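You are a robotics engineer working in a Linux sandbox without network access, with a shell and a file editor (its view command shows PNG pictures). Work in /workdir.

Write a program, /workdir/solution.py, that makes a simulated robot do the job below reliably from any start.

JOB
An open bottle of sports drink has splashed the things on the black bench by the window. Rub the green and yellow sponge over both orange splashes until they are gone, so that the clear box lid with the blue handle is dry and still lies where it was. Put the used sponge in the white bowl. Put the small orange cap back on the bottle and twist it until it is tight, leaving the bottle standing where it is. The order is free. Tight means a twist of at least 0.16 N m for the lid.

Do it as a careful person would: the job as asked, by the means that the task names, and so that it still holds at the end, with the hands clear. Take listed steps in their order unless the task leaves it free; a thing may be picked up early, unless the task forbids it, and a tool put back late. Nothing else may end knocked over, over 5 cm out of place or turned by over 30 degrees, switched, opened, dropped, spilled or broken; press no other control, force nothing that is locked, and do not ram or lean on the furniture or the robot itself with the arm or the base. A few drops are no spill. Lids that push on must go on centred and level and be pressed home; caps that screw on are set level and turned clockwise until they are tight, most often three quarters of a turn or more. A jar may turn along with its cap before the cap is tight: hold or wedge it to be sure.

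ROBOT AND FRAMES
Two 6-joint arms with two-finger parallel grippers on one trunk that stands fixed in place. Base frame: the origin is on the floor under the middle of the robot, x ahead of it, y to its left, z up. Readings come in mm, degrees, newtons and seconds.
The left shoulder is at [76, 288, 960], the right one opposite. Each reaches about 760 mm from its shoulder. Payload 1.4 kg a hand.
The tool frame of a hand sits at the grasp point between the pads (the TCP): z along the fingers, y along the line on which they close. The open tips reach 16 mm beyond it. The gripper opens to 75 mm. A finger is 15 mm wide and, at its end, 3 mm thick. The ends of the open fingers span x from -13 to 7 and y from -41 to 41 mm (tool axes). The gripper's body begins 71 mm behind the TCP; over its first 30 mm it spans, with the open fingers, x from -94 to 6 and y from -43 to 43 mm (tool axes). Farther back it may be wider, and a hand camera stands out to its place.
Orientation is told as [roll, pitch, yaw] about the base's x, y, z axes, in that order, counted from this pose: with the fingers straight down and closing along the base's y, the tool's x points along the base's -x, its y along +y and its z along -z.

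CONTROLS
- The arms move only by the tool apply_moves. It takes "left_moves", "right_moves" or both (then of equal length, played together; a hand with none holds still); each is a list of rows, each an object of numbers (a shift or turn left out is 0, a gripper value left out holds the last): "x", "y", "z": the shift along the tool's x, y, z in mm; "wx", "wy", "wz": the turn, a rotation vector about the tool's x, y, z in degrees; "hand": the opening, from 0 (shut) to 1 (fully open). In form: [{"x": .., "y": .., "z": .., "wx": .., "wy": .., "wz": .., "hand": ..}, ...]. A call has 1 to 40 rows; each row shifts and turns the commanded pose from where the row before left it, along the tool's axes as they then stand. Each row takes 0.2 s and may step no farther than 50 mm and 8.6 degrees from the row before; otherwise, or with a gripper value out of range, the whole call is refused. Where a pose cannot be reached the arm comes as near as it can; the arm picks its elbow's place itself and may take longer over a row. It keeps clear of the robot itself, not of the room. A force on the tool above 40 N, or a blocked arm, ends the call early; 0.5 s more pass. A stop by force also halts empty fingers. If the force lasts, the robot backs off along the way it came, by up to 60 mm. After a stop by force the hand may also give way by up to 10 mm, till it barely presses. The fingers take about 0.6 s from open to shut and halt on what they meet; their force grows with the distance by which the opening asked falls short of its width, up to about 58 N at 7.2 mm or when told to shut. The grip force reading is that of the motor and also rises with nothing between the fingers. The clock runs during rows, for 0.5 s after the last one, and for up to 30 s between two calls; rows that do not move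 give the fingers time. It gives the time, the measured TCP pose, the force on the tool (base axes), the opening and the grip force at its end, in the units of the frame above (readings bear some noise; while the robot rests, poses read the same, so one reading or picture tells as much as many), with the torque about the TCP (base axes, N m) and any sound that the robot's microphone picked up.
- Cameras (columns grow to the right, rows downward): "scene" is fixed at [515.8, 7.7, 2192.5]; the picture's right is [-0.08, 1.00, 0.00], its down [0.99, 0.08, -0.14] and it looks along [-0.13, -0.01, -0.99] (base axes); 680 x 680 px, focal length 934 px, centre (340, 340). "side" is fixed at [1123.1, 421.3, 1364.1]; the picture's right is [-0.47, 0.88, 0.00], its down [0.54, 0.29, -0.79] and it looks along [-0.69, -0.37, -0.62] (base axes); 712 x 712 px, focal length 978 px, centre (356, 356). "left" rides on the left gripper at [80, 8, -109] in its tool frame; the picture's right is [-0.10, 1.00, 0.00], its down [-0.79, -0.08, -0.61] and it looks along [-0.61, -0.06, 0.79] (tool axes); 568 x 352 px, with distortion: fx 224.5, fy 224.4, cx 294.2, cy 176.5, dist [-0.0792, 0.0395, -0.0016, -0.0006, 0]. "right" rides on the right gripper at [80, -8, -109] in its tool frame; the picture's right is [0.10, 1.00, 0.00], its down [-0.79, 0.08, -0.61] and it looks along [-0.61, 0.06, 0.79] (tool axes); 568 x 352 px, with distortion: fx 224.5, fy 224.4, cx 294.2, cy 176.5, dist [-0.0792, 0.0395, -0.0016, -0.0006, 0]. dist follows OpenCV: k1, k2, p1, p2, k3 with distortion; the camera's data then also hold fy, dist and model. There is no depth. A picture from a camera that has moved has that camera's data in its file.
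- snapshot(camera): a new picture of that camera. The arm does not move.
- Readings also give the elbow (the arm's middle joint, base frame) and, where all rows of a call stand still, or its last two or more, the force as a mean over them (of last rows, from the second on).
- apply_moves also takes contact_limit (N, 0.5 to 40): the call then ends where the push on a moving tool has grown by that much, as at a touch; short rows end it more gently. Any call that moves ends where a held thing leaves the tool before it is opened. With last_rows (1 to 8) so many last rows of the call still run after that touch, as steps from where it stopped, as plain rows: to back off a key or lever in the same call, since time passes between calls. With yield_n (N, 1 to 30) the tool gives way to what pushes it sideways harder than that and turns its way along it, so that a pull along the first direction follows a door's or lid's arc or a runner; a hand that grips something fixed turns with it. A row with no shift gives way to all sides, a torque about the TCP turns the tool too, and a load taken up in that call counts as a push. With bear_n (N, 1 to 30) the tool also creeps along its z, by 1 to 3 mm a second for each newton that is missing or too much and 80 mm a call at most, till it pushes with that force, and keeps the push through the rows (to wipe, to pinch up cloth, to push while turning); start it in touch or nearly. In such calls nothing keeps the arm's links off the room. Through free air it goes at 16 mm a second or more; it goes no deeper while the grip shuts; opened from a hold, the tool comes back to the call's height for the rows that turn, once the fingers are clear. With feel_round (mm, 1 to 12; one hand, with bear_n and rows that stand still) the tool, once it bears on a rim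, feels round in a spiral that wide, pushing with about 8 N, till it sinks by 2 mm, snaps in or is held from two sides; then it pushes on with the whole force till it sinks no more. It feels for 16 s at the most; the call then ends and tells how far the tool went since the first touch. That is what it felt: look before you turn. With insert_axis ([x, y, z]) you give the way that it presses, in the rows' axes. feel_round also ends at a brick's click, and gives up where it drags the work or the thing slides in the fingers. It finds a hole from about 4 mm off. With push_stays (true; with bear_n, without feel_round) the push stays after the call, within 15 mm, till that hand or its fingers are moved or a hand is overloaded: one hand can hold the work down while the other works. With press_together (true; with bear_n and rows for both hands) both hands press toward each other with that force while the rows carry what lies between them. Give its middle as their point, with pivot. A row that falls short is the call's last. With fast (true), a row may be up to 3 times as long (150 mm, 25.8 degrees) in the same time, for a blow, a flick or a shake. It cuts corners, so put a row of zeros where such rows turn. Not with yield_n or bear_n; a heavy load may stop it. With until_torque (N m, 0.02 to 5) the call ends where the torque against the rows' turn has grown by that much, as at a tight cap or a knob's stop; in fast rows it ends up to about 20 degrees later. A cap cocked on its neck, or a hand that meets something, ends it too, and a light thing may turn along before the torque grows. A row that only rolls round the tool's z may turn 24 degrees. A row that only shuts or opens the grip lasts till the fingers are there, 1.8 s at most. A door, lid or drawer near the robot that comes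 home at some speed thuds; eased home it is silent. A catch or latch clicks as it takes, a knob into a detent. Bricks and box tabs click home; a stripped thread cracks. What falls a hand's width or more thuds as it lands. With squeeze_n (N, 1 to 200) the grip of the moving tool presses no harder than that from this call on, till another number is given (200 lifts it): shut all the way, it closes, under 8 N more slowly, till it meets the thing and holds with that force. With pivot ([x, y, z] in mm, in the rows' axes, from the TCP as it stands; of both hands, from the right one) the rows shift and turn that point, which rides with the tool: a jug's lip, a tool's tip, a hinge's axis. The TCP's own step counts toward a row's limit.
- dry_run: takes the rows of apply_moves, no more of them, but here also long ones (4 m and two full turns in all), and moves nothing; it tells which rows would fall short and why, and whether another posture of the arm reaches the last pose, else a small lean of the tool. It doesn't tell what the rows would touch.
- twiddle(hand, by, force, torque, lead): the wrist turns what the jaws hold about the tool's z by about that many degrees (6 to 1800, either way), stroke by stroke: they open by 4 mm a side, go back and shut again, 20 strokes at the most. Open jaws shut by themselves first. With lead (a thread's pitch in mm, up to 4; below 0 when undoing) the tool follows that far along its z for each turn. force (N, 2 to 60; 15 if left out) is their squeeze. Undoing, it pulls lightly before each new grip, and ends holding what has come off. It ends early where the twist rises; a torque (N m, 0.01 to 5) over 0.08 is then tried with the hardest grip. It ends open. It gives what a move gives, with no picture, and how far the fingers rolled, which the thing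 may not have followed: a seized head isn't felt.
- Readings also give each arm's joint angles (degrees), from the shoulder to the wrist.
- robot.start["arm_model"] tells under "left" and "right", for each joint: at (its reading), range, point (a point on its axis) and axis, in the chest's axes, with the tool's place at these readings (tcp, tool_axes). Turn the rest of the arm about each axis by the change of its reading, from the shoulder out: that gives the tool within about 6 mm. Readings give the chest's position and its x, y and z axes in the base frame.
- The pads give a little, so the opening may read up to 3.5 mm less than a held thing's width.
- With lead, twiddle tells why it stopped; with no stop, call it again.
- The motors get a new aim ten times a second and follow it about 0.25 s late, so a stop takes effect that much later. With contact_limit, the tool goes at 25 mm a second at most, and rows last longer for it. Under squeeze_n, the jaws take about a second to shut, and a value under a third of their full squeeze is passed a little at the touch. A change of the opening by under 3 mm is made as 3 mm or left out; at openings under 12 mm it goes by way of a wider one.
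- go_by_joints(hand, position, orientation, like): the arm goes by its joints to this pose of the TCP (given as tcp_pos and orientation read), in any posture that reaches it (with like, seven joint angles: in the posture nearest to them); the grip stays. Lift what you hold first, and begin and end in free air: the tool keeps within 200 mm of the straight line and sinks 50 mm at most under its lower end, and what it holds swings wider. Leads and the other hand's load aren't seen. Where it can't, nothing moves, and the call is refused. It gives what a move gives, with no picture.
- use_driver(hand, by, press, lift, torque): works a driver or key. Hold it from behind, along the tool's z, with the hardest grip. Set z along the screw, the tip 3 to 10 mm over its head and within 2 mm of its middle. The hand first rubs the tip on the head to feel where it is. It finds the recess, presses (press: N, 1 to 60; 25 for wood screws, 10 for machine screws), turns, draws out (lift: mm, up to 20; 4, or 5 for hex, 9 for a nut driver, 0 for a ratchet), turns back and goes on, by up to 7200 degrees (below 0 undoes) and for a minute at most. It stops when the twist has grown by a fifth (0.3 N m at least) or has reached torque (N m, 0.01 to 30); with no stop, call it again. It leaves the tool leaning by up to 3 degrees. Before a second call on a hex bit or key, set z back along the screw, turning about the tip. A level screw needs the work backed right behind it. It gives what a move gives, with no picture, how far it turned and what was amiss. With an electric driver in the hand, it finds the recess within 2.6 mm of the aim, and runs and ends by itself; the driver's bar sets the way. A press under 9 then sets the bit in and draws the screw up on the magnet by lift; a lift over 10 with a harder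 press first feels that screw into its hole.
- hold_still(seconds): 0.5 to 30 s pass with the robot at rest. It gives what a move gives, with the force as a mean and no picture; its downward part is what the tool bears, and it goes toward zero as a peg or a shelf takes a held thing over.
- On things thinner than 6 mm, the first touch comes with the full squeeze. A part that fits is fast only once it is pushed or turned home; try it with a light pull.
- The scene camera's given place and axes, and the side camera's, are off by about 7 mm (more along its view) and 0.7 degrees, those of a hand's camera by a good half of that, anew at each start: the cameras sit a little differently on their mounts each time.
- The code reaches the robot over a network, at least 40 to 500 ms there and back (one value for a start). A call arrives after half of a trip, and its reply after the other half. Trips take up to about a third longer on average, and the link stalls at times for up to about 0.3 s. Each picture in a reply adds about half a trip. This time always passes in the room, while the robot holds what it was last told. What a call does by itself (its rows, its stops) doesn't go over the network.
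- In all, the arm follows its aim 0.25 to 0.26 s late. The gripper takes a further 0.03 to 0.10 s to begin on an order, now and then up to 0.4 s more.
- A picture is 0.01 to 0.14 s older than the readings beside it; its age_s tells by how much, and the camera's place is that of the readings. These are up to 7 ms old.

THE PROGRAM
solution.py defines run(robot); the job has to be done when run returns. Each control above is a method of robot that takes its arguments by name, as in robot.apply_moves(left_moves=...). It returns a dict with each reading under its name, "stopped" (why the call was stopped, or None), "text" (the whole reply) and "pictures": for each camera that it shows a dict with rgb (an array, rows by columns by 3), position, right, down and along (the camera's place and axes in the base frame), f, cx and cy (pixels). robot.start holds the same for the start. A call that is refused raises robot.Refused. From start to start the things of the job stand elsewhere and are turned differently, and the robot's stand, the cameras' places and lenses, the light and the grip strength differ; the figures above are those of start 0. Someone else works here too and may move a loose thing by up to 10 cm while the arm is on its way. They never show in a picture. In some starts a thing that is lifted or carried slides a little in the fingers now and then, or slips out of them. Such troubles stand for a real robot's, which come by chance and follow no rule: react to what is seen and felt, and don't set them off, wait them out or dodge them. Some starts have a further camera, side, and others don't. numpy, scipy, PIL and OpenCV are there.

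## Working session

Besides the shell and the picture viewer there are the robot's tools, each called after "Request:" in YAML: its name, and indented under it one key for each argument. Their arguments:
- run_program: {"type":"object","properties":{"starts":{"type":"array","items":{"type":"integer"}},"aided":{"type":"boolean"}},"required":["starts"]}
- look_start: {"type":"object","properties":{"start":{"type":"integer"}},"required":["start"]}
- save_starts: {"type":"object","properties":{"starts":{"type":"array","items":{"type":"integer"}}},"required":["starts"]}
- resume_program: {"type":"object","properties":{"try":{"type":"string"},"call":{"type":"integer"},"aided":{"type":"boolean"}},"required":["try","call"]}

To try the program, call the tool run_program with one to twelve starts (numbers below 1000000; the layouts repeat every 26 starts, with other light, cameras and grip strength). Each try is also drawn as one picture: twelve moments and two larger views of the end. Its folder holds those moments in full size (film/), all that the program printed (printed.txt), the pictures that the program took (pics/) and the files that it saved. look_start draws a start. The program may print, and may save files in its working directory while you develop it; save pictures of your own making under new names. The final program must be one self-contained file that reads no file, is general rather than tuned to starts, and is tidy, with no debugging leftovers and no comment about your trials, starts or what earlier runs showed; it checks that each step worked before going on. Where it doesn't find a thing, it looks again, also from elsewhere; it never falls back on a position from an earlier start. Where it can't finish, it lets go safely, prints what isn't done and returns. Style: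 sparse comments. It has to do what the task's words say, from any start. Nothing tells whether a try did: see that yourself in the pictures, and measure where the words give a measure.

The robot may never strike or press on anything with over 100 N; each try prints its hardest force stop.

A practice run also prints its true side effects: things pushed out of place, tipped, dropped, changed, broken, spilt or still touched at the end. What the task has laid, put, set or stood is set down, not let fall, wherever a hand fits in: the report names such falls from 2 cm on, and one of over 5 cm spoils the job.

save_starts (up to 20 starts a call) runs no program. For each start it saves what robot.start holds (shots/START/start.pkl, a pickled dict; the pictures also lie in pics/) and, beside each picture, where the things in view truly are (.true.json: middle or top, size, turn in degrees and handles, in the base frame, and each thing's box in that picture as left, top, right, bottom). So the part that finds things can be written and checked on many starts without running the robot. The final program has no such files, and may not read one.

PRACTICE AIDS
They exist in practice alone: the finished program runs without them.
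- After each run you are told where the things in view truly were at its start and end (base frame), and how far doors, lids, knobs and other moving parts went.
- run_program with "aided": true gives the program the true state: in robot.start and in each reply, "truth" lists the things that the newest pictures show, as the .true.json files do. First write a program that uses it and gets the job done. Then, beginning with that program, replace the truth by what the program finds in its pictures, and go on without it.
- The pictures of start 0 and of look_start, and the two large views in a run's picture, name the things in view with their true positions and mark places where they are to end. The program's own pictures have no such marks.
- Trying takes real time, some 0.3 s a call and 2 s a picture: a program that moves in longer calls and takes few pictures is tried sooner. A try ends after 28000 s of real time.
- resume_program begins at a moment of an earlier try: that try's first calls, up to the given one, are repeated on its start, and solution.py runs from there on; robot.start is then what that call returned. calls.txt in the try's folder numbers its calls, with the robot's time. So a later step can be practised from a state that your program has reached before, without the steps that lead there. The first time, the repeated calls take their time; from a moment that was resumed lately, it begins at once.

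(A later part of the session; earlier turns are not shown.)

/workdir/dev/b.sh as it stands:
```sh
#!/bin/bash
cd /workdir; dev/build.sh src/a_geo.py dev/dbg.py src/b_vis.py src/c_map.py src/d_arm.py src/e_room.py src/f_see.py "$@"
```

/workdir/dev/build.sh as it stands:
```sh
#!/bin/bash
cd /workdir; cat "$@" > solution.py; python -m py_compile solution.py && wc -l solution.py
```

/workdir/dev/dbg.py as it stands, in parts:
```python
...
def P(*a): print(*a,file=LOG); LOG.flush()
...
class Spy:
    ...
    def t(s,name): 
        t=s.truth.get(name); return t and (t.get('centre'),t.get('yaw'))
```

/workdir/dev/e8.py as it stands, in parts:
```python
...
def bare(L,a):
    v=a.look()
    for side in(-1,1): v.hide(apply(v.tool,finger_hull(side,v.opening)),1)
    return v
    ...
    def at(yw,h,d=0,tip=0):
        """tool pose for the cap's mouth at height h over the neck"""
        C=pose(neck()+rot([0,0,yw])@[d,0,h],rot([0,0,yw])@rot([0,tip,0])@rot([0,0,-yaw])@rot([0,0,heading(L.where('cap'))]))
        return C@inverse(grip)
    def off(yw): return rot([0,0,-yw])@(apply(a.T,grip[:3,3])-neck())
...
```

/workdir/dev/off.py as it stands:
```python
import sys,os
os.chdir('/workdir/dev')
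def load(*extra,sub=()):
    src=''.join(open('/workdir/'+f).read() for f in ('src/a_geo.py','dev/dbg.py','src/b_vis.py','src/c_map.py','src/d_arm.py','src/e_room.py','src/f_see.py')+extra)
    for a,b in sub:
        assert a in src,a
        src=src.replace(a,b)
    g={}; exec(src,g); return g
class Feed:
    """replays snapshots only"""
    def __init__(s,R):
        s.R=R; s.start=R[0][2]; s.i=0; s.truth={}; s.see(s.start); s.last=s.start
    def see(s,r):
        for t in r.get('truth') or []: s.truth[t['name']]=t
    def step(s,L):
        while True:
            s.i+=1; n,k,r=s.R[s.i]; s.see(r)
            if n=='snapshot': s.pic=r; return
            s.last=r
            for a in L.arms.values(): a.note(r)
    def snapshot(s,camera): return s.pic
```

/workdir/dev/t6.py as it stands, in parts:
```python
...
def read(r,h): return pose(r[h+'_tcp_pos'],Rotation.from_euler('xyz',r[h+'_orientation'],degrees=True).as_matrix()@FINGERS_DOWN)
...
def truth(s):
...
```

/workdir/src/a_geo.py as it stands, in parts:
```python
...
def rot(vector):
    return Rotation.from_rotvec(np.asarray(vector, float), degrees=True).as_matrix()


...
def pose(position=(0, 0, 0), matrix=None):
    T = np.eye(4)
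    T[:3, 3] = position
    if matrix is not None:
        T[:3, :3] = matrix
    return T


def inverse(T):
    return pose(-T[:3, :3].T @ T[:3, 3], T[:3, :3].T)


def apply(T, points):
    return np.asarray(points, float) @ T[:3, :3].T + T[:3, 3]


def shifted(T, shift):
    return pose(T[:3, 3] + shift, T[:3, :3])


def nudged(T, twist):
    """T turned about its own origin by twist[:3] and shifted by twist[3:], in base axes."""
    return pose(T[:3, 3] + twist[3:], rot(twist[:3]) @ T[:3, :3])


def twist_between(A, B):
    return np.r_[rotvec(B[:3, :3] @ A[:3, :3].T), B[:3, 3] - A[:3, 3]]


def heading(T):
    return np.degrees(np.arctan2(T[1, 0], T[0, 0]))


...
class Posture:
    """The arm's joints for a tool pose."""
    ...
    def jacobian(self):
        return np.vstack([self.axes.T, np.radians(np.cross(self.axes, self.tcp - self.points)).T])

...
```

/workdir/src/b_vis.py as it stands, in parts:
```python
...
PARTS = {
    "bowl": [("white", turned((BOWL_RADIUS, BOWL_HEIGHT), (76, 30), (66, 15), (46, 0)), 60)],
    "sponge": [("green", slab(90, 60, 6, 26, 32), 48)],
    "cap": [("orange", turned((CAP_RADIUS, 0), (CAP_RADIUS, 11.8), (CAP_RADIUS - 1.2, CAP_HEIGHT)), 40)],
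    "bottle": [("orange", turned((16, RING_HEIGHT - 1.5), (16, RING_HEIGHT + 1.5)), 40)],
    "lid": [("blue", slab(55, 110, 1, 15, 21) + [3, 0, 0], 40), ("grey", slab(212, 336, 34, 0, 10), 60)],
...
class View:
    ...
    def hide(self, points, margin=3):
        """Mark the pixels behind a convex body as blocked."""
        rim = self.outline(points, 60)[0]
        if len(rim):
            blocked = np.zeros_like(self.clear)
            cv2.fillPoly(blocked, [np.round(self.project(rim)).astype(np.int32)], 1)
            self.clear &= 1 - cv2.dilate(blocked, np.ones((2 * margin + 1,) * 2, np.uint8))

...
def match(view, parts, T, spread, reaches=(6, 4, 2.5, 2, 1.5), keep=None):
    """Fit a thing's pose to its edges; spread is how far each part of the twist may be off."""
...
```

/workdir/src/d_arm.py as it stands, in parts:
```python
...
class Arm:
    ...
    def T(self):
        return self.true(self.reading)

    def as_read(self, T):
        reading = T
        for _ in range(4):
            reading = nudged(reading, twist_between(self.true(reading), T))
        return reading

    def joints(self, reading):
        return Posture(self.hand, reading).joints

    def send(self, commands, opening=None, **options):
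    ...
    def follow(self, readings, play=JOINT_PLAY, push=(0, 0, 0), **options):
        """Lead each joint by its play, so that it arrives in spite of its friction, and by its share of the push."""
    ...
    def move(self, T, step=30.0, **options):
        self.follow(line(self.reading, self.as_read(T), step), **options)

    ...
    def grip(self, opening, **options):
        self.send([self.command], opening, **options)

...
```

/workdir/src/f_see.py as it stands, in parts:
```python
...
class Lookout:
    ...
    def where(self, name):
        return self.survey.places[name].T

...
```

Request:
run_program:
  starts: [0,16]
  aided: true

```text
start 0: the program ran to its end; ended at 85 s after 58 calls; force stops 0; side effects: sports drink/cap is still touched; picture: runs/010_start0/film.png
truly, at the start (base frame, mm): sponge middle [398.0, 100.0, 456.0]; plastic bowl middle [446.0, -58.0, 463.0], turned 85.0 degrees; orange sports drink bottle middle [400.0, -244.0, 546.0], turned -19.0 degrees; lid middle [530.0, -200.0, 447.0], turned 90.0 degrees
truly, at the end (base frame, mm): sponge middle [398.0, 100.0, 456.0]; plastic bowl middle [446.0, -58.0, 463.0], turned 85.0 degrees; orange sports drink bottle middle [400.0, -244.0, 546.0], turned -19.0 degrees; lid middle [399.0, -241.0, 659.0], turned -116.0 degrees; bench box carry handle middle [483.0, 330.0, 458.0], turned to -0.0 degrees (shut 0.0, open 92.0); box lid middle [470.0, 330.0, 447.0], turned 90.0 degrees; bench box right latch middle [297.0, 650.0, 559.0], turned to 148.0 degrees (shut 0.0, open 150.0)
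truly, parts that move: bench box carry handle turns from 0 (shut) to 92 (open) degrees: -0 at the start, -0 to -0 on the way, -0 at the end; bench box right latch turns from 0 (shut) to 150 (open) degrees: 148 at the start, 148 to 148 on the way, 148 at the end

start 16: the program ran to its end; ended at 86 s after 57 calls; force stops 0; side effects: sports drink/cap is still touched; picture: runs/010_start16/film.png
truly, at the start (base frame, mm): sponge middle [395.0, 55.0, 456.0]; plastic bowl middle [435.0, -116.0, 463.0], turned 12.0 degrees; orange sports drink bottle middle [437.0, -364.0, 546.0], turned -129.0 degrees; lid middle [530.0, -250.0, 447.0], turned 90.0 degrees
truly, at the end (base frame, mm): sponge middle [395.0, 55.0, 456.0]; plastic bowl middle [435.0, -116.0, 463.0], turned 12.0 degrees; orange sports drink bottle middle [437.0, -364.0, 547.0], turned -129.0 degrees; lid middle [437.0, -361.0, 660.0], turned 172.0 degrees; bench box carry handle middle [483.0, 280.0, 458.0], turned to -0.0 degrees (shut 0.0, open 92.0); box lid middle [470.0, 280.0, 447.0], turned 90.0 degrees
truly, parts that move: bench box carry handle turns from 0 (shut) to 92 (open) degrees: -0 at the start, -0 to -0 on the way, -0 at the end
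```

```bash
cd /workdir && for s in 0 16; do grep -A200 "^held" runs/010_start$s/log.txt | grep -v "snap\|pred" | sed -n '8,100p' | sed 's/\[[^]]*\] \[[^]]*\] F/F/' | cut -c1-200; done
```

```text
#37  r 7  t65 F [0.5 -0.9 0.8] M [0.04 -0.03 0.05] op 30.4 34.6  (396,-237,663,-117,9) (400,-244,546,-19,0) 
#38  r 2  t66 F [0.4 -0.5 -1.7] M [-0.01 -0.04 -0.01] op 30.4 34.7  (397,-237,664,-117,9) (400,-244,546,-19,0) 
hover [ 4.9 -0.6  5.8]
#40  r 6  t68 F [-1.2 0 1.6] M [0.03 0.01 -0.03] op 30.4 35.1  (397,-237,659,-117,9) (400,-244,546,-19,0) 
low [3.8 1.9 1.1]
#41  r 2  t69 F [-0.5 -0.8 4.2] M [-0.02 -0.03 -0.01] op 30.4 35.7  (397,-237,658,-117,9) (400,-244,547,-19,0) 
   off 4.5 9 [4.2 1.2 0.3]
#42  r 2  t70 F [-4.1 -0.8 6.2] M [0 -0.04 -0.05] op 30.4 35.1  (398,-236,658,-117,9) (400,-244,546,-19,0) 
   off 4.5 9 [3.9 1.1 0.1]
#44  r 2  t72 F [-2.2 0.3 5.3] M [0 -0.07 -0.04] op 30.4 34.7  (398,-236,658,-116,9) (400,-244,546,-19,0) 
   off 3.0 9 [2.7 0.9 0. ]
#45  r 2  t73 F [-2.1 1 5.1] M [-0.02 0 -0.03] op 30.4 35.0  (398,-237,658,-116,9) (400,-244,547,-19,0) 
   off 1.5 9 [2.2 0.6 0. ]
#46  r 2  t74 F [-3.8 0.8 5.1] M [-0.04 -0.05 -0.05] op 30.4 35.2  (398,-237,658,-116,9) (400,-244,547,-19,0) 
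   off 0.0 9 [1.5 0.8 0.1]
#47  r 2  t75 F [-2.9 1.6 6.2] M [-0.06 -0.04 -0.03] op 30.4 35.0  (399,-239,658,-116,9) (400,-245,547,-19,0) 
   off -1.5 9 [0.  0.8 0.1]
#48  r 2  t76 F [-3.3 0.8 5.4] M [-0.06 -0.02 -0.06] op 30.4 34.7  (400,-240,658,-116,9) (401,-245,547,-19,1) 
   off -3.0 9 [-1.8  0.3  0.3]
#49  r 2  t77 F [-2.7 0.9 5.7] M [-0.03 -0.04 -0.04] op 30.4 35.2  (401,-242,659,-116,9) (401,-246,547,-19,1) 
   off -4.5 9 [-3.3  0.1  0.4]
#50  r 2  t78 F [-2.1 -0.1 4.5] M [-0.07 -0.03 -0.05] op 30.4 34.5  (401,-243,659,-116,9) (401,-246,547,-19,1) 
   off -6.0 9 [-4.6 -0.   0.5]
#51  r 2  t79 F [-2.5 1 5.7] M [-0.04 -0.03 -0.02] op 30.4 34.4  (402,-244,659,-116,9) (402,-246,547,-19,2) 
   off -7.5 9 [-5.7 -0.7  0.5]
#53  r 2  t80 F [-1.8 1.2 5.8] M [-0.07 -0.01 -0.03] op 30.4 35.4  (400,-241,659,-116,6) (401,-245,547,-19,0) 
   off -5.0 6 [-2.4  0.7  0.4]
#54  r 2  t81 F [-1.9 1.1 4.7] M [-0.04 0.06 -0.03] op 30.4 35.4  (399,-240,659,-116,3) (400,-244,546,-19,0) 
   off -2.5 3 [-0.8  1.   0.6]
#55  r 2  t82 F [-2.1 1.2 5.7] M [-0.03 0.02 0.02] op 30.4 34.5  (399,-240,659,-116,2) (400,-244,546,-19,0) 
   off 0 0 [-0.7  0.6  0.6]
#56  r 2  t83 F [-0.9 -1 8.9] M [-0.12 0.08 0.03] op 30.4 34.8  (399,-241,659,-116,2) (400,-244,546,-19,0) 
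   off 0 0 [-0.6  0.6  0.4]
#57  r 2  t84 F [-1.4 0.9 7.5] M [-0.11 0.01 0.04] op 30.4 34.9  (399,-241,659,-116,2) (400,-244,546,-19,0) 
   off 0 0 [-0.8  0.6  0.5]
DROP -0.4 z0 0.1 STATE 58
#35  r 7  t62 F [-1.8 -0.3 2] M [0.01 -0.01 0.05] op 30.7 35.8  (433,-357,665,172,8) (437,-364,546,-129,0) 
#36  r 5  t64 F [1.7 -0.9 -1.2] M [-0.04 0 0] op 30.7 36.2  (439,-357,667,172,9) (437,-364,546,-129,0) 
#37  r 5  t66 F [1.2 1 -1.6] M [0.01 0.03 0.05] op 30.7 35.7  (434,-356,665,172,9) (437,-364,546,-129,0) 
hover [5.5 2.7 6.3]
#39  r 6  t68 F [-3.1 1.1 1.9] M [0 0.06 0] op 30.7 35.9  (435,-357,660,172,9) (437,-364,546,-129,0) 
low [5.9 1.  0.5]
#40  r 2  t69 F [-1.3 0.8 3.5] M [0.02 0.06 -0.01] op 30.7 35.6  (436,-357,658,172,9) (437,-364,546,-129,0) 
   off 4.5 9 [ 5.3  0.2 -1. ]
#41  r 2  t70 F [-0.8 0.7 4.5] M [0.01 0.05 0.02] op 30.7 36.4  (437,-357,658,172,9) (437,-364,546,-129,0) 
   off 4.5 9 [ 5.1  0.1 -1.4]
#43  r 2  t72 F [-4.6 2.2 4.9] M [-0.08 0.02 -0.04] op 30.7 35.8  (437,-357,658,172,9) (437,-364,546,-129,0) 
   off 3.0 9 [ 4.4 -0.1 -1.2]
#44  r 2  t73 F [-0.7 -0.1 5.7] M [-0.03 0.04 -0.05] op 30.7 36.0  (437,-357,658,172,9) (437,-364,546,-129,0) 
   off 1.5 9 [ 4.1  0.  -1.5]
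#45  r 2  t74 F [0.7 1.6 4.2] M [-0.05 0.07 -0.02] op 30.7 35.9  (437,-358,658,172,9) (437,-364,547,-129,0) 
   off 0.0 9 [ 3.4 -0.1 -1.6]
#46  r 2  t75 F [0.3 1 6.2] M [-0.05 0.06 -0.03] op 30.7 36.1  (437,-359,658,172,9) (437,-365,547,-129,0) 
   off -1.5 9 [ 2.1 -0.3 -1.6]
#47  r 2  t76 F [-1.2 1 6.2] M [-0.08 0.05 -0.05] op 30.7 35.8  (437,-361,658,172,9) (437,-365,547,-129,1) 
   off -3.0 9 [ 0.4 -0.5 -1.5]
#48  r 2  t77 F [-1.2 2 7.2] M [-0.07 0.03 -0.03] op 30.7 35.8  (438,-363,658,172,9) (437,-366,547,-129,1) 
   off -4.5 9 [-1.4 -0.9 -1.5]
#49  r 2  t78 F [-1.2 1.5 6.2] M [-0.02 0.04 -0.01] op 30.7 36.6  (438,-365,659,172,9) (438,-367,547,-129,2) 
   off -6.0 9 [-3.5 -1.3 -1.4]
#50  r 2  t79 F [-1 1.6 6.7] M [-0.08 0.03 -0.01] op 30.7 36.1  (438,-366,659,172,9) (438,-368,547,-129,2) 
   off -7.5 9 [-4.7 -1.4 -1.2]
#52  r 2  t81 F [-1.6 1.8 6.6] M [-0.07 0.05 -0.06] op 30.7 36.1  (438,-364,659,172,6) (438,-366,547,-129,1) 
   off -5.0 6 [-2.2 -1.1 -1. ]
#53  r 2  t82 F [-0.8 2 6.1] M [-0.05 0.04 -0.01] op 30.7 36.2  (437,-361,659,172,3) (437,-364,547,-129,0) 
   off -2.5 3 [ 1.7 -0.4 -0.7]
#54  r 2  t83 F [-3.2 1 5] M [-0.08 0 -0.05] op 30.7 36.8  (437,-361,660,172,0) (437,-364,546,-129,0) 
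   off 0 0 [ 2.1 -0.1 -0.5]
#55  r 2  t84 F [-1.3 1 7.3] M [-0.06 0.02 -0.03] op 30.7 36.0  (437,-361,660,172,0) (437,-364,547,-129,0) 
   off 0 0 [ 1.5 -0.1 -0.9]
#56  r 2  t85 F [2.5 0 7.5] M [-0.09 0.11 -0.05] op 30.7 35.6  (437,-361,660,172,0) (437,-364,547,-129,0) 
   off 0 0 [ 1.5 -0.1 -1.1]
DROP -0.4 z0 -1.4 STATE 57
```

```bash
cd /workdir && grep -A200 "^TRIAL 0 0" runs/008_start24/log.txt | grep -v "snap\|pred" | sed 's/\[[^]]*\] \[[^]]*\] F/F/; s/M \[[^]]*\] op [0-9. ]*//' | head -90 | cut -c1-150 | paste - - 
```

```text
TRIAL 0 0	#51  r 6  t79 F [3.1 -1.2 -1.8] (382,-308,663,-129,5) (384,-312,546,50,0) 
hover [ 7.7  0.9  0.1  1.8 -4.7 -5.7]	#52  r 7  t81 F [-1 -0.5 2.9] (384,-307,659,-129,5) (384,-312,547,50,0) 
down [ 7.8  1.1  0.1  0.1 -5.1 -2.1]	#53  r 7  t83 F [-2.5 1.8 6.5] (385,-309,659,-129,5) (384,-313,547,50,0) 
hook [ 7.9  0.9  0.2 -0.7 -1.6 -1.6]	#54  r 9  t86 F [-3.8 1.2 10.8] (388,-311,660,-129,2) (386,-313,547,50,1) 
level [ 0.8  0.3  0.  -4.1  0.9 -1.8]	#56  r 10  t88 F [1.9 -0.7 -4.3] (387,-311,671,-129,3) (384,-312,546,50,0) 
TRIAL 1.5 0	#57  r 7  t90 F [0.7 -0.6 1.4] (384,-308,662,-129,5) (384,-312,546,50,0) 
#58  r 2  t91 F [-0.3 -1.3 -1.7] (384,-308,662,-129,5) (384,-312,546,50,0) 	#59  r 2  t92 F [2.1 -1 -2] (384,-308,662,-129,5) (384,-312,546,50,0) 
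hover [ 7.7  0.7 -0.1  0.4 -4.9 -5.2]	#60  r 6  t94 F [-2.2 -1.1 2.3] (385,-308,659,-129,5) (384,-312,546,50,0) 
down [ 7.9  0.6  0.  -0.6 -4.5 -2.4]	#61  r 7  t96 F [-2.5 1.7 7] (385,-310,659,-129,6) (384,-313,547,50,0) 
hook [ 8.   0.3  0.1 -1.2 -1.4 -1.6]	#62  r 9  t98 F [-3.1 0.6 10.7] (390,-312,660,-129,2) (387,-313,547,50,2) 
level [ 0.6 -0.   0.1 -5.4  2.4 -1.8]	#64  r 10  t101 F [2.3 0 -2.3] (387,-310,670,-129,3) (384,-312,546,50,0) 
TRIAL -1.5 0	#65  r 7  t103 F [-0.8 -1.2 1.5] (381,-307,662,-129,5) (384,-312,546,50,0) 
#66  r 2  t104 F [1.8 -0.8 -3.7] (380,-308,662,-129,5) (384,-312,546,50,0) 	#67  r 2  t105 F [1.8 -1.1 -2.8] (380,-308,662,-129,5) (384,-312,546,50,0) 
hover [ 7.6  0.6 -0.1  4.1 -4.9 -4.9]	#68  r 6  t107 F [-2.2 -1.2 7.3] (383,-308,660,-129,5) (386,-312,547,50,1) 
down [ 7.8  0.6 -0.1  1.2 -4.9 -3.1]	#69  r 7  t109 F [-3.2 1.7 7.5] (385,-310,660,-129,5) (386,-313,547,50,1) 
hook [ 7.8  0.8 -0.1 -0.3 -0.7 -2.5]	#70  r 9  t111 F [-4.6 0.9 11.2] (386,-311,660,-129,2) (387,-314,547,50,2) 
level [ 0.4 -0.  -0.1 -1.9  1.1 -1.7]	#72  r 10  t114 F [2 0.4 -1.9] (385,-310,670,-129,3) (384,-312,546,50,0) 
TRIAL 0 1.5	#73  r 7  t116 F [-0.4 -0.7 0.8] (381,-307,662,-129,5) (384,-312,546,50,0) 
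#74  r 5  t117 F [0.5 -0.9 -2.2] (385,-307,663,-129,5) (384,-312,546,50,0) 	hover [ 7.5  1.2 -0.2 -0.4 -6.1 -5.7]
#75  r 7  t119 F [-1.2 -0.8 4.3] (384,-307,659,-129,5) (384,-312,546,50,0) 	down [ 7.7  0.7  0.   0.1 -6.1 -2. ]
#76  r 7  t121 F [-3.2 1.8 6] (385,-308,659,-129,6) (385,-313,547,50,0) 	hook [ 8.   0.9 -0.1 -1.  -2.8 -1.5]
#77  r 9  t124 F [-3.3 1 10.2] (388,-310,660,-129,2) (386,-313,547,50,1) 	level [ 0.4  0.3 -0.2 -4.1  0.7 -1.7]
#79  r 10  t126 F [1.5 0.8 -2.1] (385,-310,670,-129,2) (384,-312,546,50,0) 	TRIAL 0 -1.5
#80  r 6  t128 F [0.2 -0.7 1.9] (382,-310,662,-129,5) (384,-312,546,50,0) 	#81  r 2  t129 F [0.7 -0.8 -1.8] (382,-309,662,-129,5) (384,-312,546,50,0) 
#82  r 2  t130 F [2.8 -1.3 -2.7] (384,-309,663,-129,5) (384,-312,546,50,0) 	hover [ 7.5  1.1 -0.   0.5 -3.5 -5.8]
#83  r 7  t132 F [-1.3 0.1 3.8] (384,-310,658,-130,6) (384,-312,546,50,0) 	down [ 7.7  0.8  0.1 -0.2 -2.9 -1.4]
#84  r 7  t134 F [-2.3 1.1 5.8] (385,-312,658,-129,6) (384,-313,547,50,0) 	hook [ 7.7  0.9 -0.2 -0.5  0.9 -1.3]
#85  r 9  t136 F [1.2 0.5 4.5] (385,-316,653,-129,1) (383,-315,547,50,1) 	level [ 1.2 -0.2  0.  -1.4  5.3  4.5]
#87  r 10  t139 F [2.2 0.6 -2.9] (383,-314,664,-129,2) (372,-311,546,50,0) 	TRIAL 2 2
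#88  r 7  t141 F [0.1 -1.3 -2.5] (384,-306,663,-130,6) (372,-311,546,50,0) 	hover [ 7.5  0.6  0.1 -0.2 -7.1 -5.9]
#89  r 7  t143 F [-3.7 -1.1 5.6] (383,-306,660,-130,6) (372,-311,546,50,0) 	down [ 7.6  0.3  0.1  1.3 -6.6 -2.7]
#90  r 7  t145 F [-2.9 2.2 7.5] (383,-306,660,-129,6) (372,-311,546,50,0) 	hook [ 7.4 -0.1 -0.2  0.7 -4.6 -2.4]
#91  r 9  t147 F [-2.7 0.5 11] (387,-309,660,-130,2) (373,-312,547,50,1) 	level [ 0.2 -0.8  0.3 -2.9 -1.3 -1. ]
#93  r 10  t150 F [0.3 0.8 -1.7] (385,-309,671,-129,3) (372,-311,546,50,0) 	TRIAL -2 -2
#94  r 6  t152 F [0.1 -1.4 2.2] (381,-311,663,-129,6) (372,-311,546,50,0) 	#95  r 2  t153 F [2 -0.8 -1.8] (381,-310,663,-129,6) (372,-311,546,50,0) 
hover [ 7.5  0.8 -0.2  2.7 -2.7 -6.2]	#96  r 7  t155 F [-3 -0.3 5.8] (378,-310,660,-129,6) (372,-311,546,50,0) 
down [ 7.6  0.2 -0.2  6.  -2.5 -3.1]	#97  r 7  t157 F [-2.8 2.3 7.9] (379,-310,660,-129,6) (372,-311,546,50,0) 
hook [ 7.6 -0.3 -0.1  5.  -0.4 -3.2]	#98  r 9  t159 F [-3.3 2.4 10.6] (379,-311,659,-129,3) (372,-311,546,50,0) 
level [-0.1 -1.3  0.1  4.2  1.6 -0.8]	#100  r 10  t162 F [1.9 -0.9 -2.7] (379,-312,670,-129,3) (372,-311,546,50,0) 
TRIAL 3 0	#101  r 8  t164 F [-1.9 -0.4 2.1] (384,-309,662,-130,5) (372,-311,546,50,0) 
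#102  r 5  t166 F [1.8 -2 -2.2] (384,-308,662,-130,5) (372,-311,546,50,0) 	#103  r 2  t166 F [-0.1 -0.2 -2.3] (384,-308,662,-130,5) (372,-311,546,50,0) 
hover [ 7.4  0.6 -0.  -0.4 -5.  -5.2]	#104  r 7  t168 F [-4 -0.9 4.8] (386,-308,660,-130,5) (372,-311,547,50,0) 
down [ 7.6  0.2  0.2 -2.1 -5.1 -3.2]	#105  r 7  t170 F [-1.4 2.6 7.3] (387,-308,660,-129,5) (372,-311,546,50,0) 
hook [ 7.4  0.4 -0.5 -2.5 -2.7 -2.6]	#106  r 9  t173 F [-2.5 0.6 10] (387,-309,659,-129,2) (372,-311,547,50,0) 
level [ 0.1 -0.9  0.3 -3.4 -0.3 -0.8]	#108  r 10  t176 F [1.3 0.3 -1.5] (385,-310,670,-129,3) (372,-311,546,50,0) 
```

```bash
cd /workdir && grep -n "^#3[0-7]" runs/010_start0/log.txt | cut -c1-60; python - <<'EOF'
s=open('/workdir/dev/e8.py').read()
head=s[:s.index("    TIP=9\n")]
body='''    def seen(h=0):
        v=bare(L,a); C=v.tool@grip; ray=C[:3,3]-v.T[:3,3]; C=shifted(C,ray*(653+h-C[2,3])/ray[2])
        c=match(v,PARTS['cap'],C,np.array([0,0,0,3,3,0.]),(4,2.5,2,1.5))
        v.hide(apply(c.T,PARTS['cap'][0][1]),1)
        b=match(v,PARTS['bottle'],L.where('bottle'),np.array([0,0,0,4,4,0.]))
        R=rot([0,0,-yw]); return (R@(c.T-b.T)[:3,3])[:2],(R@(b.T-L.where('bottle'))[:3,3])[:2],(round(c.quality,2),b.good)
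    def peck(e,tip,z):
        A=lambda dy,h,d:shifted(at(yw+dy,h,d,tip),rot([0,0,yw])@[e[0],e[1],0])
        a.move(A(5,z+16,9),step=10)
        path=[A(5*(1-k),z+16-11*k,9*(1-k)) for k in np.linspace(0.2,1,5)]+[A(0,z+h,0) for h in (3.5,2,1,0,-1,-1.5)]
        a.follow([a.as_read(T) for T in path]); o1=off(yw); s=seen()
        a.follow([a.as_read(A(0,o1[2]-1,0))]*3,push=(0,0,-2.5)); o2=off(yw); s2=seen()
        P('PECK',np.round(e,1),tip,'read',np.round(o1,1),'seen',np.round(s[0],1),np.round(s[1],1),s[2],'| push',np.round(o2,1),np.round(s2[0],1),np.round(s2[1],1),robot.t('lid')[0],robot.t('orange sports drink bottle')[0],robot.truth['lid']['tilt'])
        a.move(shifted(a.T,[0,0,5-o2[2]+z]),step=2)
        return s[0],o1,o2
    e=np.array([-1.5,0.]); z=0.5
    for k in range(3): s,o1,o2=peck(e,0,z)
    for k in range(3):
        if o2[2]>-2: e=e-s
        s,o1,o2=peck(e,0,z)
    for dx,dy in [(1,0),(2,0),(-1,0),(-2,0),(0,1),(0,2),(0,-1),(0,-2),(1,1),(1,-1),(-1,1),(-1,-1)]: peck(e+[dx,dy],0,z)
'''
n=int([l for l in open('/workdir/runs/010_start0/log.txt') if l.startswith('#') and 'snap' in l][-5].split()[0][1:])
print(n)
open('/workdir/dev/e9.py','w').write(f"RESUME=('010_start0',36)\n"+head+body)
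EOF
dev/b.sh dev/e9.py
```

```text
89:#30  r 11  t54 [393.9 -240.9 774.6] [2.8 -20.1 8.1] F [3.
90:#31  r 5  t55 [392 -240.7 713.4] [2.8 -19.6 8.2] F [1.4 1
91:#32 snap right
93:#33  r 14  t59 [394.6 -247.8 707.4] [2.3 -21.8 61.8] F [-
94:#34 snap right
96:#35  r 15  t63 [400.4 -248.4 696.8] [-0.5 -22.5 120] F [-
97:#36 snap right
99:#37  r 7  t65 [394.8 -240.4 678.1] [2.2 -13.9 121.3] F [0
36
837 solution.py
```

Request:
resume_program:
  try: "010_start0"
  call: 36
  aided: true

```text
start 0: the program ran to its end; ended at 208 s after 108 calls; force stops 0; side effects: sports drink/cap is still touched; picture: runs/011_start0/film.png
truly, at the start (base frame, mm): sponge middle [398.0, 100.0, 456.0]; plastic bowl middle [446.0, -58.0, 463.0], turned 85.0 degrees; orange sports drink bottle middle [400.0, -244.0, 546.0], turned -19.0 degrees; lid middle [530.0, -200.0, 447.0], turned 90.0 degrees
truly, at the end (base frame, mm): sponge middle [398.0, 100.0, 456.0]; plastic bowl middle [446.0, -58.0, 463.0], turned 85.0 degrees; orange sports drink bottle middle [400.0, -244.0, 546.0], turned -19.0 degrees; lid middle [405.0, -245.0, 662.0], turned -121.0 degrees; bench box carry handle middle [483.0, 330.0, 458.0], turned to -0.0 degrees (shut 0.0, open 92.0); box lid middle [470.0, 330.0, 447.0], turned 90.0 degrees
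truly, parts that move: bench box carry handle turns from 0 (shut) to 92 (open) degrees: -0 at the start, -0 to -0 on the way, -0 at the end
```

```bash
cd /workdir && grep PECK $(ls -d runs/*|tail -1)/log.txt
```

```text
PECK [-1.5  0. ] 0 read [-1.5 -2.8  2.9] seen [ 2.8 -3. ] [-0.5 -1. ] (np.float64(1.0), 22) | push [-1.6 -0.4  1.9] [ 1.2 -1.3] [-0.7 -0.7] [400.0, -242.0, 659.0] [400.0, -244.0, 546.0] 1
PECK [-1.5  0. ] 0 read [-0.7 -2.4  2.1] seen [ 1.8 -2.6] [-0.4 -1.1] (np.float64(1.0), 23) | push [-1.1 -1.6  2.2] [ 1.6 -2.3] [-0.7 -0.5] [401.0, -241.0, 660.0] [400.0, -244.0, 546.0] 1
PECK [-1.5  0. ] 0 read [-1.5 -3.8  3.3] seen [ 2.2 -3.9] [-0.5 -0.9] (np.float64(1.0), 23) | push [-1.6 -0.1  2.3] [ 1.  -0.9] [-0.3 -0.5] [400.0, -242.0, 659.0] [400.0, -244.0, 546.0] 1
PECK [-3.7  3.9] 0 read [-3.1  1.5  2.3] seen [-0.5  1.2] [-0.2 -0.9] (np.float64(0.96), 22) | push [-3.1  1.9  2.2] [-0.7  1.2] [-0.4 -0.5] [399.0, -245.0, 659.0] [400.0, -244.0, 546.0] 1
PECK [-3.1  2.7] 0 read [-2.7  1.2  2.2] seen [-0.2  0.7] [-0.2 -1. ] (np.float64(0.96), 22) | push [-3.3  2.   1.3] [-1.4  0.6] [-0.3 -0.2] [399.0, -245.0, 658.0] [400.0, -244.0, 547.0] 1
PECK [-2.9  2. ] 0 read [-3.3 -1.6  2.6] seen [-0.5 -2. ] [-0.6 -0.7] (np.float64(1.0), 23) | push [-3.8  1.2  2.2] [-1.1  0.2] [-0.6 -0.5] [400.0, -245.0, 660.0] [400.0, -244.0, 546.0] 1
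PECK [-1.9  2. ] 0 read [-2.3 -0.7  2.3] seen [ 0.2 -1.1] [-0.4 -1.2] (np.float64(0.96), 23) | push [-2.4  2.3  0.1] [-1.8  0.5] [-0.4  0.1] [398.0, -244.0, 658.0] [400.0, -244.0, 547.0] 1
PECK [-0.9  2. ] 0 read [-1.   0.1  2.1] seen [ 1.5 -0.3] [-0.4 -0.9] (np.float64(0.92), 23) | push [-1.4  0.7  2.1] [ 1.2 -0.2] [-0.8 -0.4] [399.0, -242.0, 659.0] [400.0, -244.0, 547.0] 1
PECK [-3.9  2. ] 0 read [-4.7 -0.   2.2] seen [-1.9 -0.5] [-0.3 -1.1] (np.float64(0.96), 21) | push [-4.8  0.6  2.3] [-2.  -0.3] [-0.6 -0.6] [401.0, -246.0, 660.0] [400.0, -244.0, 546.0] 1
PECK [-4.9  2. ] 0 read [-5.4  0.2  2.4] seen [-2.7  0.1] [-0.3 -1. ] (np.float64(0.88), 21) | push [-5.9  1.2  2.5] [-3.   0.6] [-0.6 -0.5] [400.0, -247.0, 660.0] [400.0, -244.0, 546.0] 0
PECK [-2.9  3. ] 0 read [-3.9  0.8  2.1] seen [-1.7  0.7] [ 0.3 -1.3] (np.float64(0.96), 21) | push [-3.4  1.7  1.9] [-1.5  0.7] [ 0.1 -0.3] [400.0, -246.0, 660.0] [400.0, -244.0, 546.0] 1
PECK [-2.9  4. ] 0 read [-3.   4.1  2.3] seen [-0.4  4. ] [-0.2 -1.3] (np.float64(0.96), 23) | push [-3.   4.7  2.1] [-0.4  3.8] [-0.7 -0.3] [396.0, -245.0, 660.0] [400.0, -244.0, 546.0] 0
PECK [-2.9  1. ] 0 read [-3.6  1.1  2.2] seen [-1.   0.9] [-0.4 -1.1] (np.float64(0.96), 22) | push [-3.6  1.6  2.1] [-1.   0.8] [-0.6 -0.6] [399.0, -245.0, 659.0] [400.0, -244.0, 546.0] 0
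PECK [-2.9 -0. ] 0 read [-4.  -2.3  2.3] seen [-1.4 -2.5] [-0.2 -1.1] (np.float64(1.0), 21) | push [-4.5 -1.3  2.1] [-1.4 -2.2] [-0.8 -0.3] [402.0, -245.0, 660.0] [400.0, -244.0, 546.0] 1
PECK [-1.9  3. ] 0 read [-3.3  1.   2.1] seen [-0.8  0.8] [-0.3 -0.8] (np.float64(0.96), 22) | push [-3.5  2.1  2.1] [-0.9  0.9] [-0.6 -0.1] [399.0, -245.0, 659.0] [400.0, -244.0, 546.0] 1
PECK [-1.9  1. ] 0 read [-4.   0.3  2.2] seen [-1.2  0.2] [-0.3 -1. ] (np.float64(0.96), 22) | push [-3.4  0.8  1.5] [-1.8 -0. ] [-0.3 -0.6] [400.0, -245.0, 659.0] [400.0, -244.0, 547.0] 0
PECK [-3.9  3. ] 0 read [-4.5  2.2  2.2] seen [-1.8  2.1] [-0.7 -1.2] (np.float64(0.96), 21) | push [-4.   2.4  2. ] [-1.8  2.1] [-0.1 -1. ] [399.0, -246.0, 660.0] [400.0, -244.0, 546.0] 1
PECK [-3.9  1. ] 0 read [-4.7 -2.6  2.3] seen [-1.9 -2.6] [-0.2 -0.8] (np.float64(0.96), 21) | push [-4.8 -1.9  2.2] [-2.  -2.6] [-0.6 -0.3] [403.0, -245.0, 660.0] [400.0, -244.0, 547.0] 1
```

```bash
cd /workdir && python - <<'EOF'
s=open('/workdir/dev/e8.py').read()
head=s[:s.index("    TIP=9\n")]
body='''    a.move(at(yw,15))
    p0=Posture('right',a.reading); J=p0.jacobian(); P('J',np.round(J[3:].T@rot([0,0,yw]),1).tolist())
    for j,step,n in [(0,.05,12),(1,.15,14),(2,.1,12),(3,.08,12),(4,.08,12)]:
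        for sign in(1,-1):
            out=[]; ref=a.reading
            for k in range(n):
                a.send([nudged(a.command,J[:,j]*step*sign)])
                d=twist_between(ref,a.reading); out.append(d[3:]@J[3:,j]/(J[3:,j]@J[3:,j]))
            P('JOINT',j,step*sign,np.round(out,2),'others',np.round(a.joints(a.reading)-a.joints(ref),2),'lead',np.round(a.joints(a.command)-a.joints(a.reading),2)[j])
'''
open('/workdir/dev/e10.py','w').write(f"RESUME=('010_start0',36)\n"+head+body)
EOF
dev/b.sh dev/e10.py
```

```text
825 solution.py
```

Request:
resume_program:
  try: "010_start0"
  call: 36
  aided: true

```text
start 0: the program ran to its end; ended at 172 s after 125 calls; force stops 0; side effects: sports drink/cap is still touched; picture: runs/012_start0/film.png
truly, at the start (base frame, mm): sponge middle [398.0, 100.0, 456.0]; plastic bowl middle [446.0, -58.0, 463.0], turned 85.0 degrees; orange sports drink bottle middle [400.0, -244.0, 546.0], turned -19.0 degrees; lid middle [530.0, -200.0, 447.0], turned 90.0 degrees
truly, at the end (base frame, mm): sponge middle [398.0, 100.0, 456.0]; plastic bowl middle [446.0, -58.0, 463.0], turned 85.0 degrees; orange sports drink bottle middle [400.0, -244.0, 546.0], turned -19.0 degrees; lid middle [397.0, -239.0, 667.0], turned -117.0 degrees; bench box carry handle middle [483.0, 330.0, 458.0], turned to -0.0 degrees (shut 0.0, open 92.0); box lid middle [470.0, 330.0, 447.0], turned 90.0 degrees; bench box right latch middle [297.0, 650.0, 559.0], turned to 148.0 degrees (shut 0.0, open 150.0)
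truly, parts that move: bench box carry handle turns from 0 (shut) to 92 (open) degrees: -0 at the start, -0 to -0 on the way, -0 at the end; bench box right latch turns from 0 (shut) to 150 (open) degrees: 148 at the start, 148 to 148 on the way, 148 at the end
```

```bash
cd /workdir && grep "^J" $(ls -d runs/*|tail -1)/log.txt
```

```text
J [[5.9, -1.0, 0.0], [1.1, 4.6, -5.6], [1.8, 7.6, -2.2], [1.0, 4.1, 0.4], [2.9, -0.7, 0.4], [-0.2, 0.8, -0.0]]
JOINT 0 0.05 [0.1  0.1  0.19 0.26 0.26 0.33 0.33 0.33 0.35 0.35 0.59 0.6 ] others [ 0.66  0.1   0.09 -0.57 -0.14 -0.46] lead -0.26
JOINT 0 -0.05 [ 0.    0.   -0.05 -0.05 -0.06 -0.24 -0.19 -0.19 -0.32 -0.32 -0.32 -0.36] others [-0.25  0.05 -0.08  0.   -0.21  0.05] lead -0.62
JOINT 1 0.15 [ 0.   -0.01  0.37  0.59  0.56  0.53  1.04  1.06  1.06  1.4   1.55  1.56  1.57  2.03] others [-0.05  1.98  0.03  0.05  0.   -0.01] lead 0.69
JOINT 1 -0.15 [-0.11 -0.15 -0.12 -0.12  0.01 -0.03 -0.2  -0.19 -0.29 -0.3  -0.33 -0.52 -0.84 -0.85] others [-0.01 -0.8  -0.01 -0.13  0.01  0.04] lead -0.68
JOINT 2 0.1 [ 0.01 -0.    0.1   0.13  0.12  0.28  0.39  0.6   0.63  0.62  0.85  0.9 ] others [ 0.04 -0.27  1.24 -0.28  0.    0.08] lead -0.38
JOINT 2 -0.1 [-0.01 -0.   -0.12 -0.1  -0.33 -0.43 -0.57 -0.57 -0.61 -0.63 -0.99 -1.18] others [ 0.03 -0.04 -1.3   0.32 -0.07 -0.09] lead -0.26
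JOINT 3 0.08 [-0.11  0.28  0.28  0.26  0.26  0.26  0.68  0.66  0.64  0.66  0.66  1.3 ] others [ 0.01 -0.06  0.12  1.14 -0.02  0.06] lead 0.37
JOINT 3 -0.08 [-0.02 -0.05 -0.38 -0.4  -0.4  -0.4  -0.42 -0.85 -0.91 -0.89 -0.89 -1.34] others [-0.16 -0.07 -0.05 -1.15  0.06 -0.09] lead 0.56
JOINT 4 0.08 [0.13 0.26 0.26 0.43 0.3  0.26 0.33 0.33 0.33 0.52 0.49 0.49] others [ 0.09 -0.04  0.1  -0.28  0.33  0.16] lead 0.72
JOINT 4 -0.08 [ 0.    0.    0.    0.   -0.17 -0.17  0.2  -0.   -0.   -0.17 -0.17 -0.17] others [-0.08 -0.    0.08 -0.09  0.    0.02] lead -0.24
```

```bash
cd /workdir && python - <<'EOF'
s=open('/workdir/dev/e8.py').read()
head=s[:s.index("    TIP=9\n")]
body='''    O=rot([0,0,y0])
    def seen(h):
        v=bare(L,a); C=v.tool@grip; ray=C[:3,3]-v.T[:3,3]; C=shifted(C,ray*(653+h-C[2,3])/ray[2])
        c=match(v,PARTS['cap'],C,np.array([0,0,0,3,3,0.]),(4,2.5,2,1.5))
        v.hide(apply(c.T,PARTS['cap'][0][1]),1)
        b=match(v,PARTS['bottle'],L.where('bottle'),np.array([0,0,0,4,4,0.]))
        return np.r_[(O.T@(c.T-b.T)[:3,3])[:2],h],(O.T@(b.T-L.where('bottle'))[:3,3])[:2]
    fix=np.zeros(3)
    def A(d,e,h,tip):
        C=pose(neck()+O@(np.array([d,e,h])-fix),O@rot([0,tip,0])@O.T@rot([0,0,yw-yaw+heading(L.where('cap'))]))
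        return C@inverse(grip)
    def now(): return O.T@(apply(a.T,grip[:3,3])-neck())+fix
    def bear(d,e,tip,push,dz=1.,rows=3):
        a.follow([a.as_read(A(d,e,now()[2]-dz,tip))]*rows,push=(0,0,-push)); return now()
    r=lambda x:np.round(x,1)
    a.move(A(3,0,8,0),step=5); a.move(A(3,0,1,0),step=2); z=now()[2]
    for k in range(8):
        z,z1=bear(3,0,0,2.5)[2],z; P('touch',r(now()))
        if z1-z<.4 and k: break
    s,b=seen(0); fix=s-now(); P('FIX',r(fix),r(b))
    for c,e,tip in [(0.5,0,11),(0.5,0,11),(0.5,0,11),(0.5,1,11),(0.5,-1,11),(2,0,11),(-1,0,11),(1,0,15),(1,1.5,15),(1,-1.5,15),(0.5,0,7),(0.5,0,7)]:
        n=now(); a.move(A(n[0],n[1],9,0),step=2)
        a.move(A(9,e,9+c,tip),step=3)
        s,b=seen(now()[2]); fix=fix+s-now()
        for k in range(4):
            if abs(now()[1]-e)<.4: break
            a.move(A(9,e,9+c,tip),step=3)
        out=[now()]
        a.follow([a.as_read(A(d,e,d+c,tip)) for d in np.arange(8,-3.1,-1)]); out.append(now())
        out.append(bear(-2,e,tip,2.5))
        out.append(bear(-1.5,e,tip*.6,2.5))
        out.append(bear(-1,e,tip*.3,3))
        out.append(bear(0,e,0,3))
        out.append(bear(0,e,0,5))
        s,b=seen(now()[2])
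        P('HOOK',c,e,tip,k,*[r(o) for o in out],'seen',r(s[:2]),r(b),robot.t('lid')[0],robot.t('orange sports drink bottle')[0],robot.truth['lid']['tilt'],robot.truth['orange sports drink bottle']['tilt'])
'''
open('/workdir/dev/e11.py','w').write(f"RESUME=('010_start0',36)\n"+head+body)
EOF
dev/b.sh dev/e11.py; grep -n "def at" -A4 dev/e8.py
```

```text
852 solution.py
42:    def at(yw,h,d=0,tip=0):
43-        """tool pose for the cap's mouth at height h over the neck"""
44-        C=pose(neck()+rot([0,0,yw])@[d,0,h],rot([0,0,yw])@rot([0,tip,0])@rot([0,0,-yaw])@rot([0,0,heading(L.where('cap'))]))
45-        return C@inverse(grip)
46-    def off(yw): return rot([0,0,-yw])@(apply(a.T,grip[:3,3])-neck())
```

Request:
resume_program:
  try: "010_start0"
  call: 36
  aided: true

```text
start 0: the program crashed; ended at 88 s after 17 calls; force stops 0; side effects: sports drink/cap is still touched; picture: runs/013_start0/film.png
truly, at the start (base frame, mm): sponge middle [398.0, 100.0, 456.0]; plastic bowl middle [446.0, -58.0, 463.0], turned 85.0 degrees; orange sports drink bottle middle [400.0, -244.0, 546.0], turned -19.0 degrees; lid middle [530.0, -200.0, 447.0], turned 90.0 degrees
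truly, at the end (base frame, mm): sponge middle [398.0, 100.0, 456.0]; plastic bowl middle [446.0, -58.0, 463.0], turned 85.0 degrees; orange sports drink bottle middle [400.0, -244.0, 546.0], turned -19.0 degrees; lid middle [400.0, -243.0, 654.0], turned -117.0 degrees; bench box carry handle middle [483.0, 330.0, 458.0], turned to -0.0 degrees (shut 0.0, open 92.0); box lid middle [470.0, 330.0, 447.0], turned 90.0 degrees; bench box right latch middle [297.0, 650.0, 559.0], turned to 148.0 degrees (shut 0.0, open 150.0)
truly, parts that move: bench box carry handle turns from 0 (shut) to 92 (open) degrees: -0 at the start, -0 to -0 on the way, -0 at the end; bench box right latch turns from 0 (shut) to 150 (open) degrees: 148 at the start, 148 to 148 on the way, 148 at the end
Traceback (most recent call last):
  File "solution.py", line 848, in run
    out.append(bear(-1,e,tip*.3,3))
               ~~~~^^^^^^^^^^^^^^^
  File "solution.py", line 830, in bear
    a.follow([a.as_read(A(d,e,now()[2]-dz,tip))]*rows,push=(0,0,-push)); return now()
    ~~~~~~~~^^^^^^^^^^^^^^^^^^^^^^^^^^^^^^^^^^^^^^^^^^^^^^^^^^^^^^^^^^^
  File "solution.py", line 577, in follow
    self.send(commands[k:k + 40], **options)
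    ~~~~~~~~~^^^^^^^^^^^^^^^^^^^^^^^^^^^^^^^
  File "solution.py", line 554, in send
    raise Trouble(stopped)
<run_path>.Trouble: right hand out of reach, approached as far as the arm can
```

```bash
cd /workdir && grep "^HOOK\|^FIX\|^touch" $(ls -d runs/*|tail -1)/log.txt | sed 's/\.0,/,/g; s/\.0\]/]/g; s/  */ /g'
```

```text
touch [5.6 0.3 1.5]
touch [5.7 0.5 1.6]
FIX [-1.5 1. -1.8] [0.3 0.5]
```

```bash
cd /workdir && tail -22 $(ls -d runs/*|tail -1)/log.txt | cut -c1-330; cd dev; python - <<'EOF'
from off import *
g=load(); R=g['records']('013_start0')
for n,k,r in R[-6:]:
    print(r['text'][:0],r.get('right_joint angles'),[ (a,b) for a,b in r.items() if 'reach' in a])
print(R[-2][2]['text']); print([(j['range']) for j in R[0][2]['arm_model']['right']['joints']])
EOF
```

```text
#36 snap right
    pred bottle 0.75 27 36 [-0.1  0.1 -0.1  0.  -0.1  2.1]
#37  r 7  t67 [404.7 -245.9 681.2] [-0.7 -21.9 121.6] F [-0.7 -0.2 1.2] M [0 0.06 -0.03] op 30.4 34.7  (404,-240,666,-117,1) (400,-244,546,-19,0) 
#38  r 7  t69 [406.5 -245.5 675] [-1.1 -21.7 121.8] F [-0.1 -0.7 1.8] M [-0.01 0.04 0.03] op 30.4 35.4  (406,-240,660,-117,1) (400,-244,546,-19,0) 
#39  r 3  t70 [405.4 -246.8 674.3] [-0.9 -21.8 121.5] F [-1.9 0.8 6.8] M [-0.02 0.01 -0.02] op 30.4 34.7  (406,-240,660,-117,1) (400,-244,546,-19,0) 
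touch [5.6 0.3 1.5]
#40  r 3  t72 [405.5 -246.6 674.4] [-0.9 -21.8 121.6] F [-2.1 -0.1 6.4] M [-0.05 -0.03 0.03] op 30.4 34.7  (406,-240,660,-117,1) (400,-244,546,-19,0) 
touch [5.7 0.5 1.6]
#41 snap right
FIX [-1.5  1.  -1.8] [0.3 0.5]
#42  r 8  t74 [407.7 -244.7 683] [-0.6 -22.2 121.7] F [-0.1 0.3 -1.6] M [-0.06 -0.01 -0.01] op 30.4 34.7  (407,-238,667,-117,0) (400,-244,546,-19,0) 
#43  r 6  t76 [413.9 -246.6 684.3] [10.6 -26 117.2] F [-3.7 0.6 1.4] M [-0.02 0 -0.02] op 30.4 35.2  (411,-240,669,-116,10) (400,-244,546,-19,0) 
#44 snap right
#45  r 2  t77 [415.1 -246.6 682.7] [10.6 -26 117.2] F [-3.6 1.1 2.1] M [-0.05 -0.08 -0.03] op 30.4 34.4  (412,-239,668,-117,10) (400,-244,546,-19,0) 
#46  r 2  t78 [415.1 -246.6 682.7] [10.6 -26 117.2] F [-3.2 0.1 2.1] M [0 0.01 -0.01] op 30.4 34.6  (412,-240,668,-117,10) (400,-244,546,-19,0) 
#47  r 2  t79 [415.1 -246.6 682.7] [10.6 -26 117.2] F [-3.9 -0.5 1] M [0.04 -0.03 -0.06] op 30.4 35.1  (412,-240,668,-117,10) (400,-244,546,-19,0) 
#48  r 2  t80 [415.2 -246.7 682.8] [10.6 -26 117.2] F [-0.4 0.7 0.8] M [0 0 -0.03] op 30.4 34.6  (412,-240,668,-117,10) (400,-244,546,-19,0) 
#49  r 12  t84 [404.3 -248.1 673.5] [10.9 -26 117.1] F [3.6 -0.4 2.7] M [-0.06 0.02 0.01] op 30.4 34.6  (402,-241,659,-117,11) (399,-244,547,-19,0) 
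#50  r 3  t85 [404.6 -249.1 671.2] [10.6 -25.6 117.2] F [0.2 -0.1 2.4] M [0 0.04 0.01] op 30.4 34.7  (402,-243,657,-117,10) (400,-244,547,-19,0) 
#51  r 3  t86 [402.4 -249.2 669.1] [6.2 -24.1 118.9] F [2.8 -1 -1.1] M [0.01 0.05 -0.04] op 30.4 35.3  (400,-243,654,-117,6) (400,-243,547,-19,0) 
#52  r 3  t87 [402.4 -249.2 669] [6.2 -24.1 118.9] F [3.8 -0.4 -0.5] M [0 0.04 -0.01] op 30.4 34.7  (400,-243,654,-117,6) (400,-243,547,-19,0) ['right hand out of reach, approached as far as the arm can: row 1 (row 1: joint 6 at its end (1 is at the shoulder); short by 3.0 mm and 3.0 degrees)']
#53 go_by_joints r 0 {'hand': 'right', 'position': [402.4, -249.2, 669.0], 'orientation': [6.2, -24.1, 118.9], 'like': [5.5, 55.8, 0.0, 100.1, 40.1, 70.8, -117.5]} t88 [402.2 -249.6 668.9] [6.3 -24 118.9] F [-0.6 0.8 0.6] M [-0.01 0.04 0.01] op 30.4 34.7  (400,-243,654,-117,6) (400,-244,546,-19,0) 
 [5.6, 58.9, 0.0, 89.8, 51.7, 70.6, -117.6] []
 [5.5, 58.9, 0.0, 92.9, 48.9, 70.6, -117.6] []
 [5.6, 59.0, 0.0, 93.2, 48.1, 70.9, -117.5] []
 [5.5, 55.8, 0.0, 100.1, 40.1, 70.8, -117.5] []
 [5.5, 55.8, 0.0, 100.1, 40.1, 70.8, -117.5] [('right hand out of reach, approached as far as the arm can', 'row 1 (row 1: joint 6 at its end (1 is at the shoulder); short by 3.0 mm and 3.0 degrees)')]
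 [5.5, 55.8, 0.0, 100.1, 40.1, 70.9, -117.5] []
time: 86.9
left_tcp_pos: [331.2, 330.9, 848.7]
left_orientation: [0.0, 0.0, 0.0]
left_contact_force: [-1.4, -0.2, 0.5]
left_wrist_torque: [0.08, 0.0, 0.04]
left_opening: 75.1
left_grasp_force: 0.0
left_joint angles: [-5.6, 16.9, 0.0, 116.2, 47.0, 90.0, -5.6]
left_elbow: [156.3, 309.0, 1213.0]
right_tcp_pos: [402.4, -249.2, 669.0]
right_orientation: [6.2, -24.1, 118.9]
right_contact_force: [3.8, -0.4, -0.5]
right_wrist_torque: [0.0, 0.04, -0.01]
right_opening: 30.4
right_grasp_force: 34.7
right_joint angles: [5.5, 55.8, 0.0, 100.1, 40.1, 70.8, -117.5]
right_elbow: [296.9, -277.0, 1108.0]
right hand out of reach, approached as far as the arm can: row 1 (row 1: joint 6 at its end (1 is at the shoulder); short by 3.0 mm and 3.0 degrees)
right joints allow a turn about the tool's z of: [240.0, 0.0]
chest position: [0.2, 0.1, 960.2]
chest axes: [[1.0, 0.0, 0.0], [0.0, 1.0, 0.0], [0.0, 0.0, 1.0]]Traceback (most recent call last):
  File "<stdin>", line 5, in <module>
KeyError: 'joints'
```

```bash
cd /workdir && sed -i 's/^    O=rot(\[0,0,y0\])/    O=rot([0,0,y0]); yw=y0+85/' dev/e11.py && dev/b.sh dev/e11.py
```

```text
852 solution.py
```

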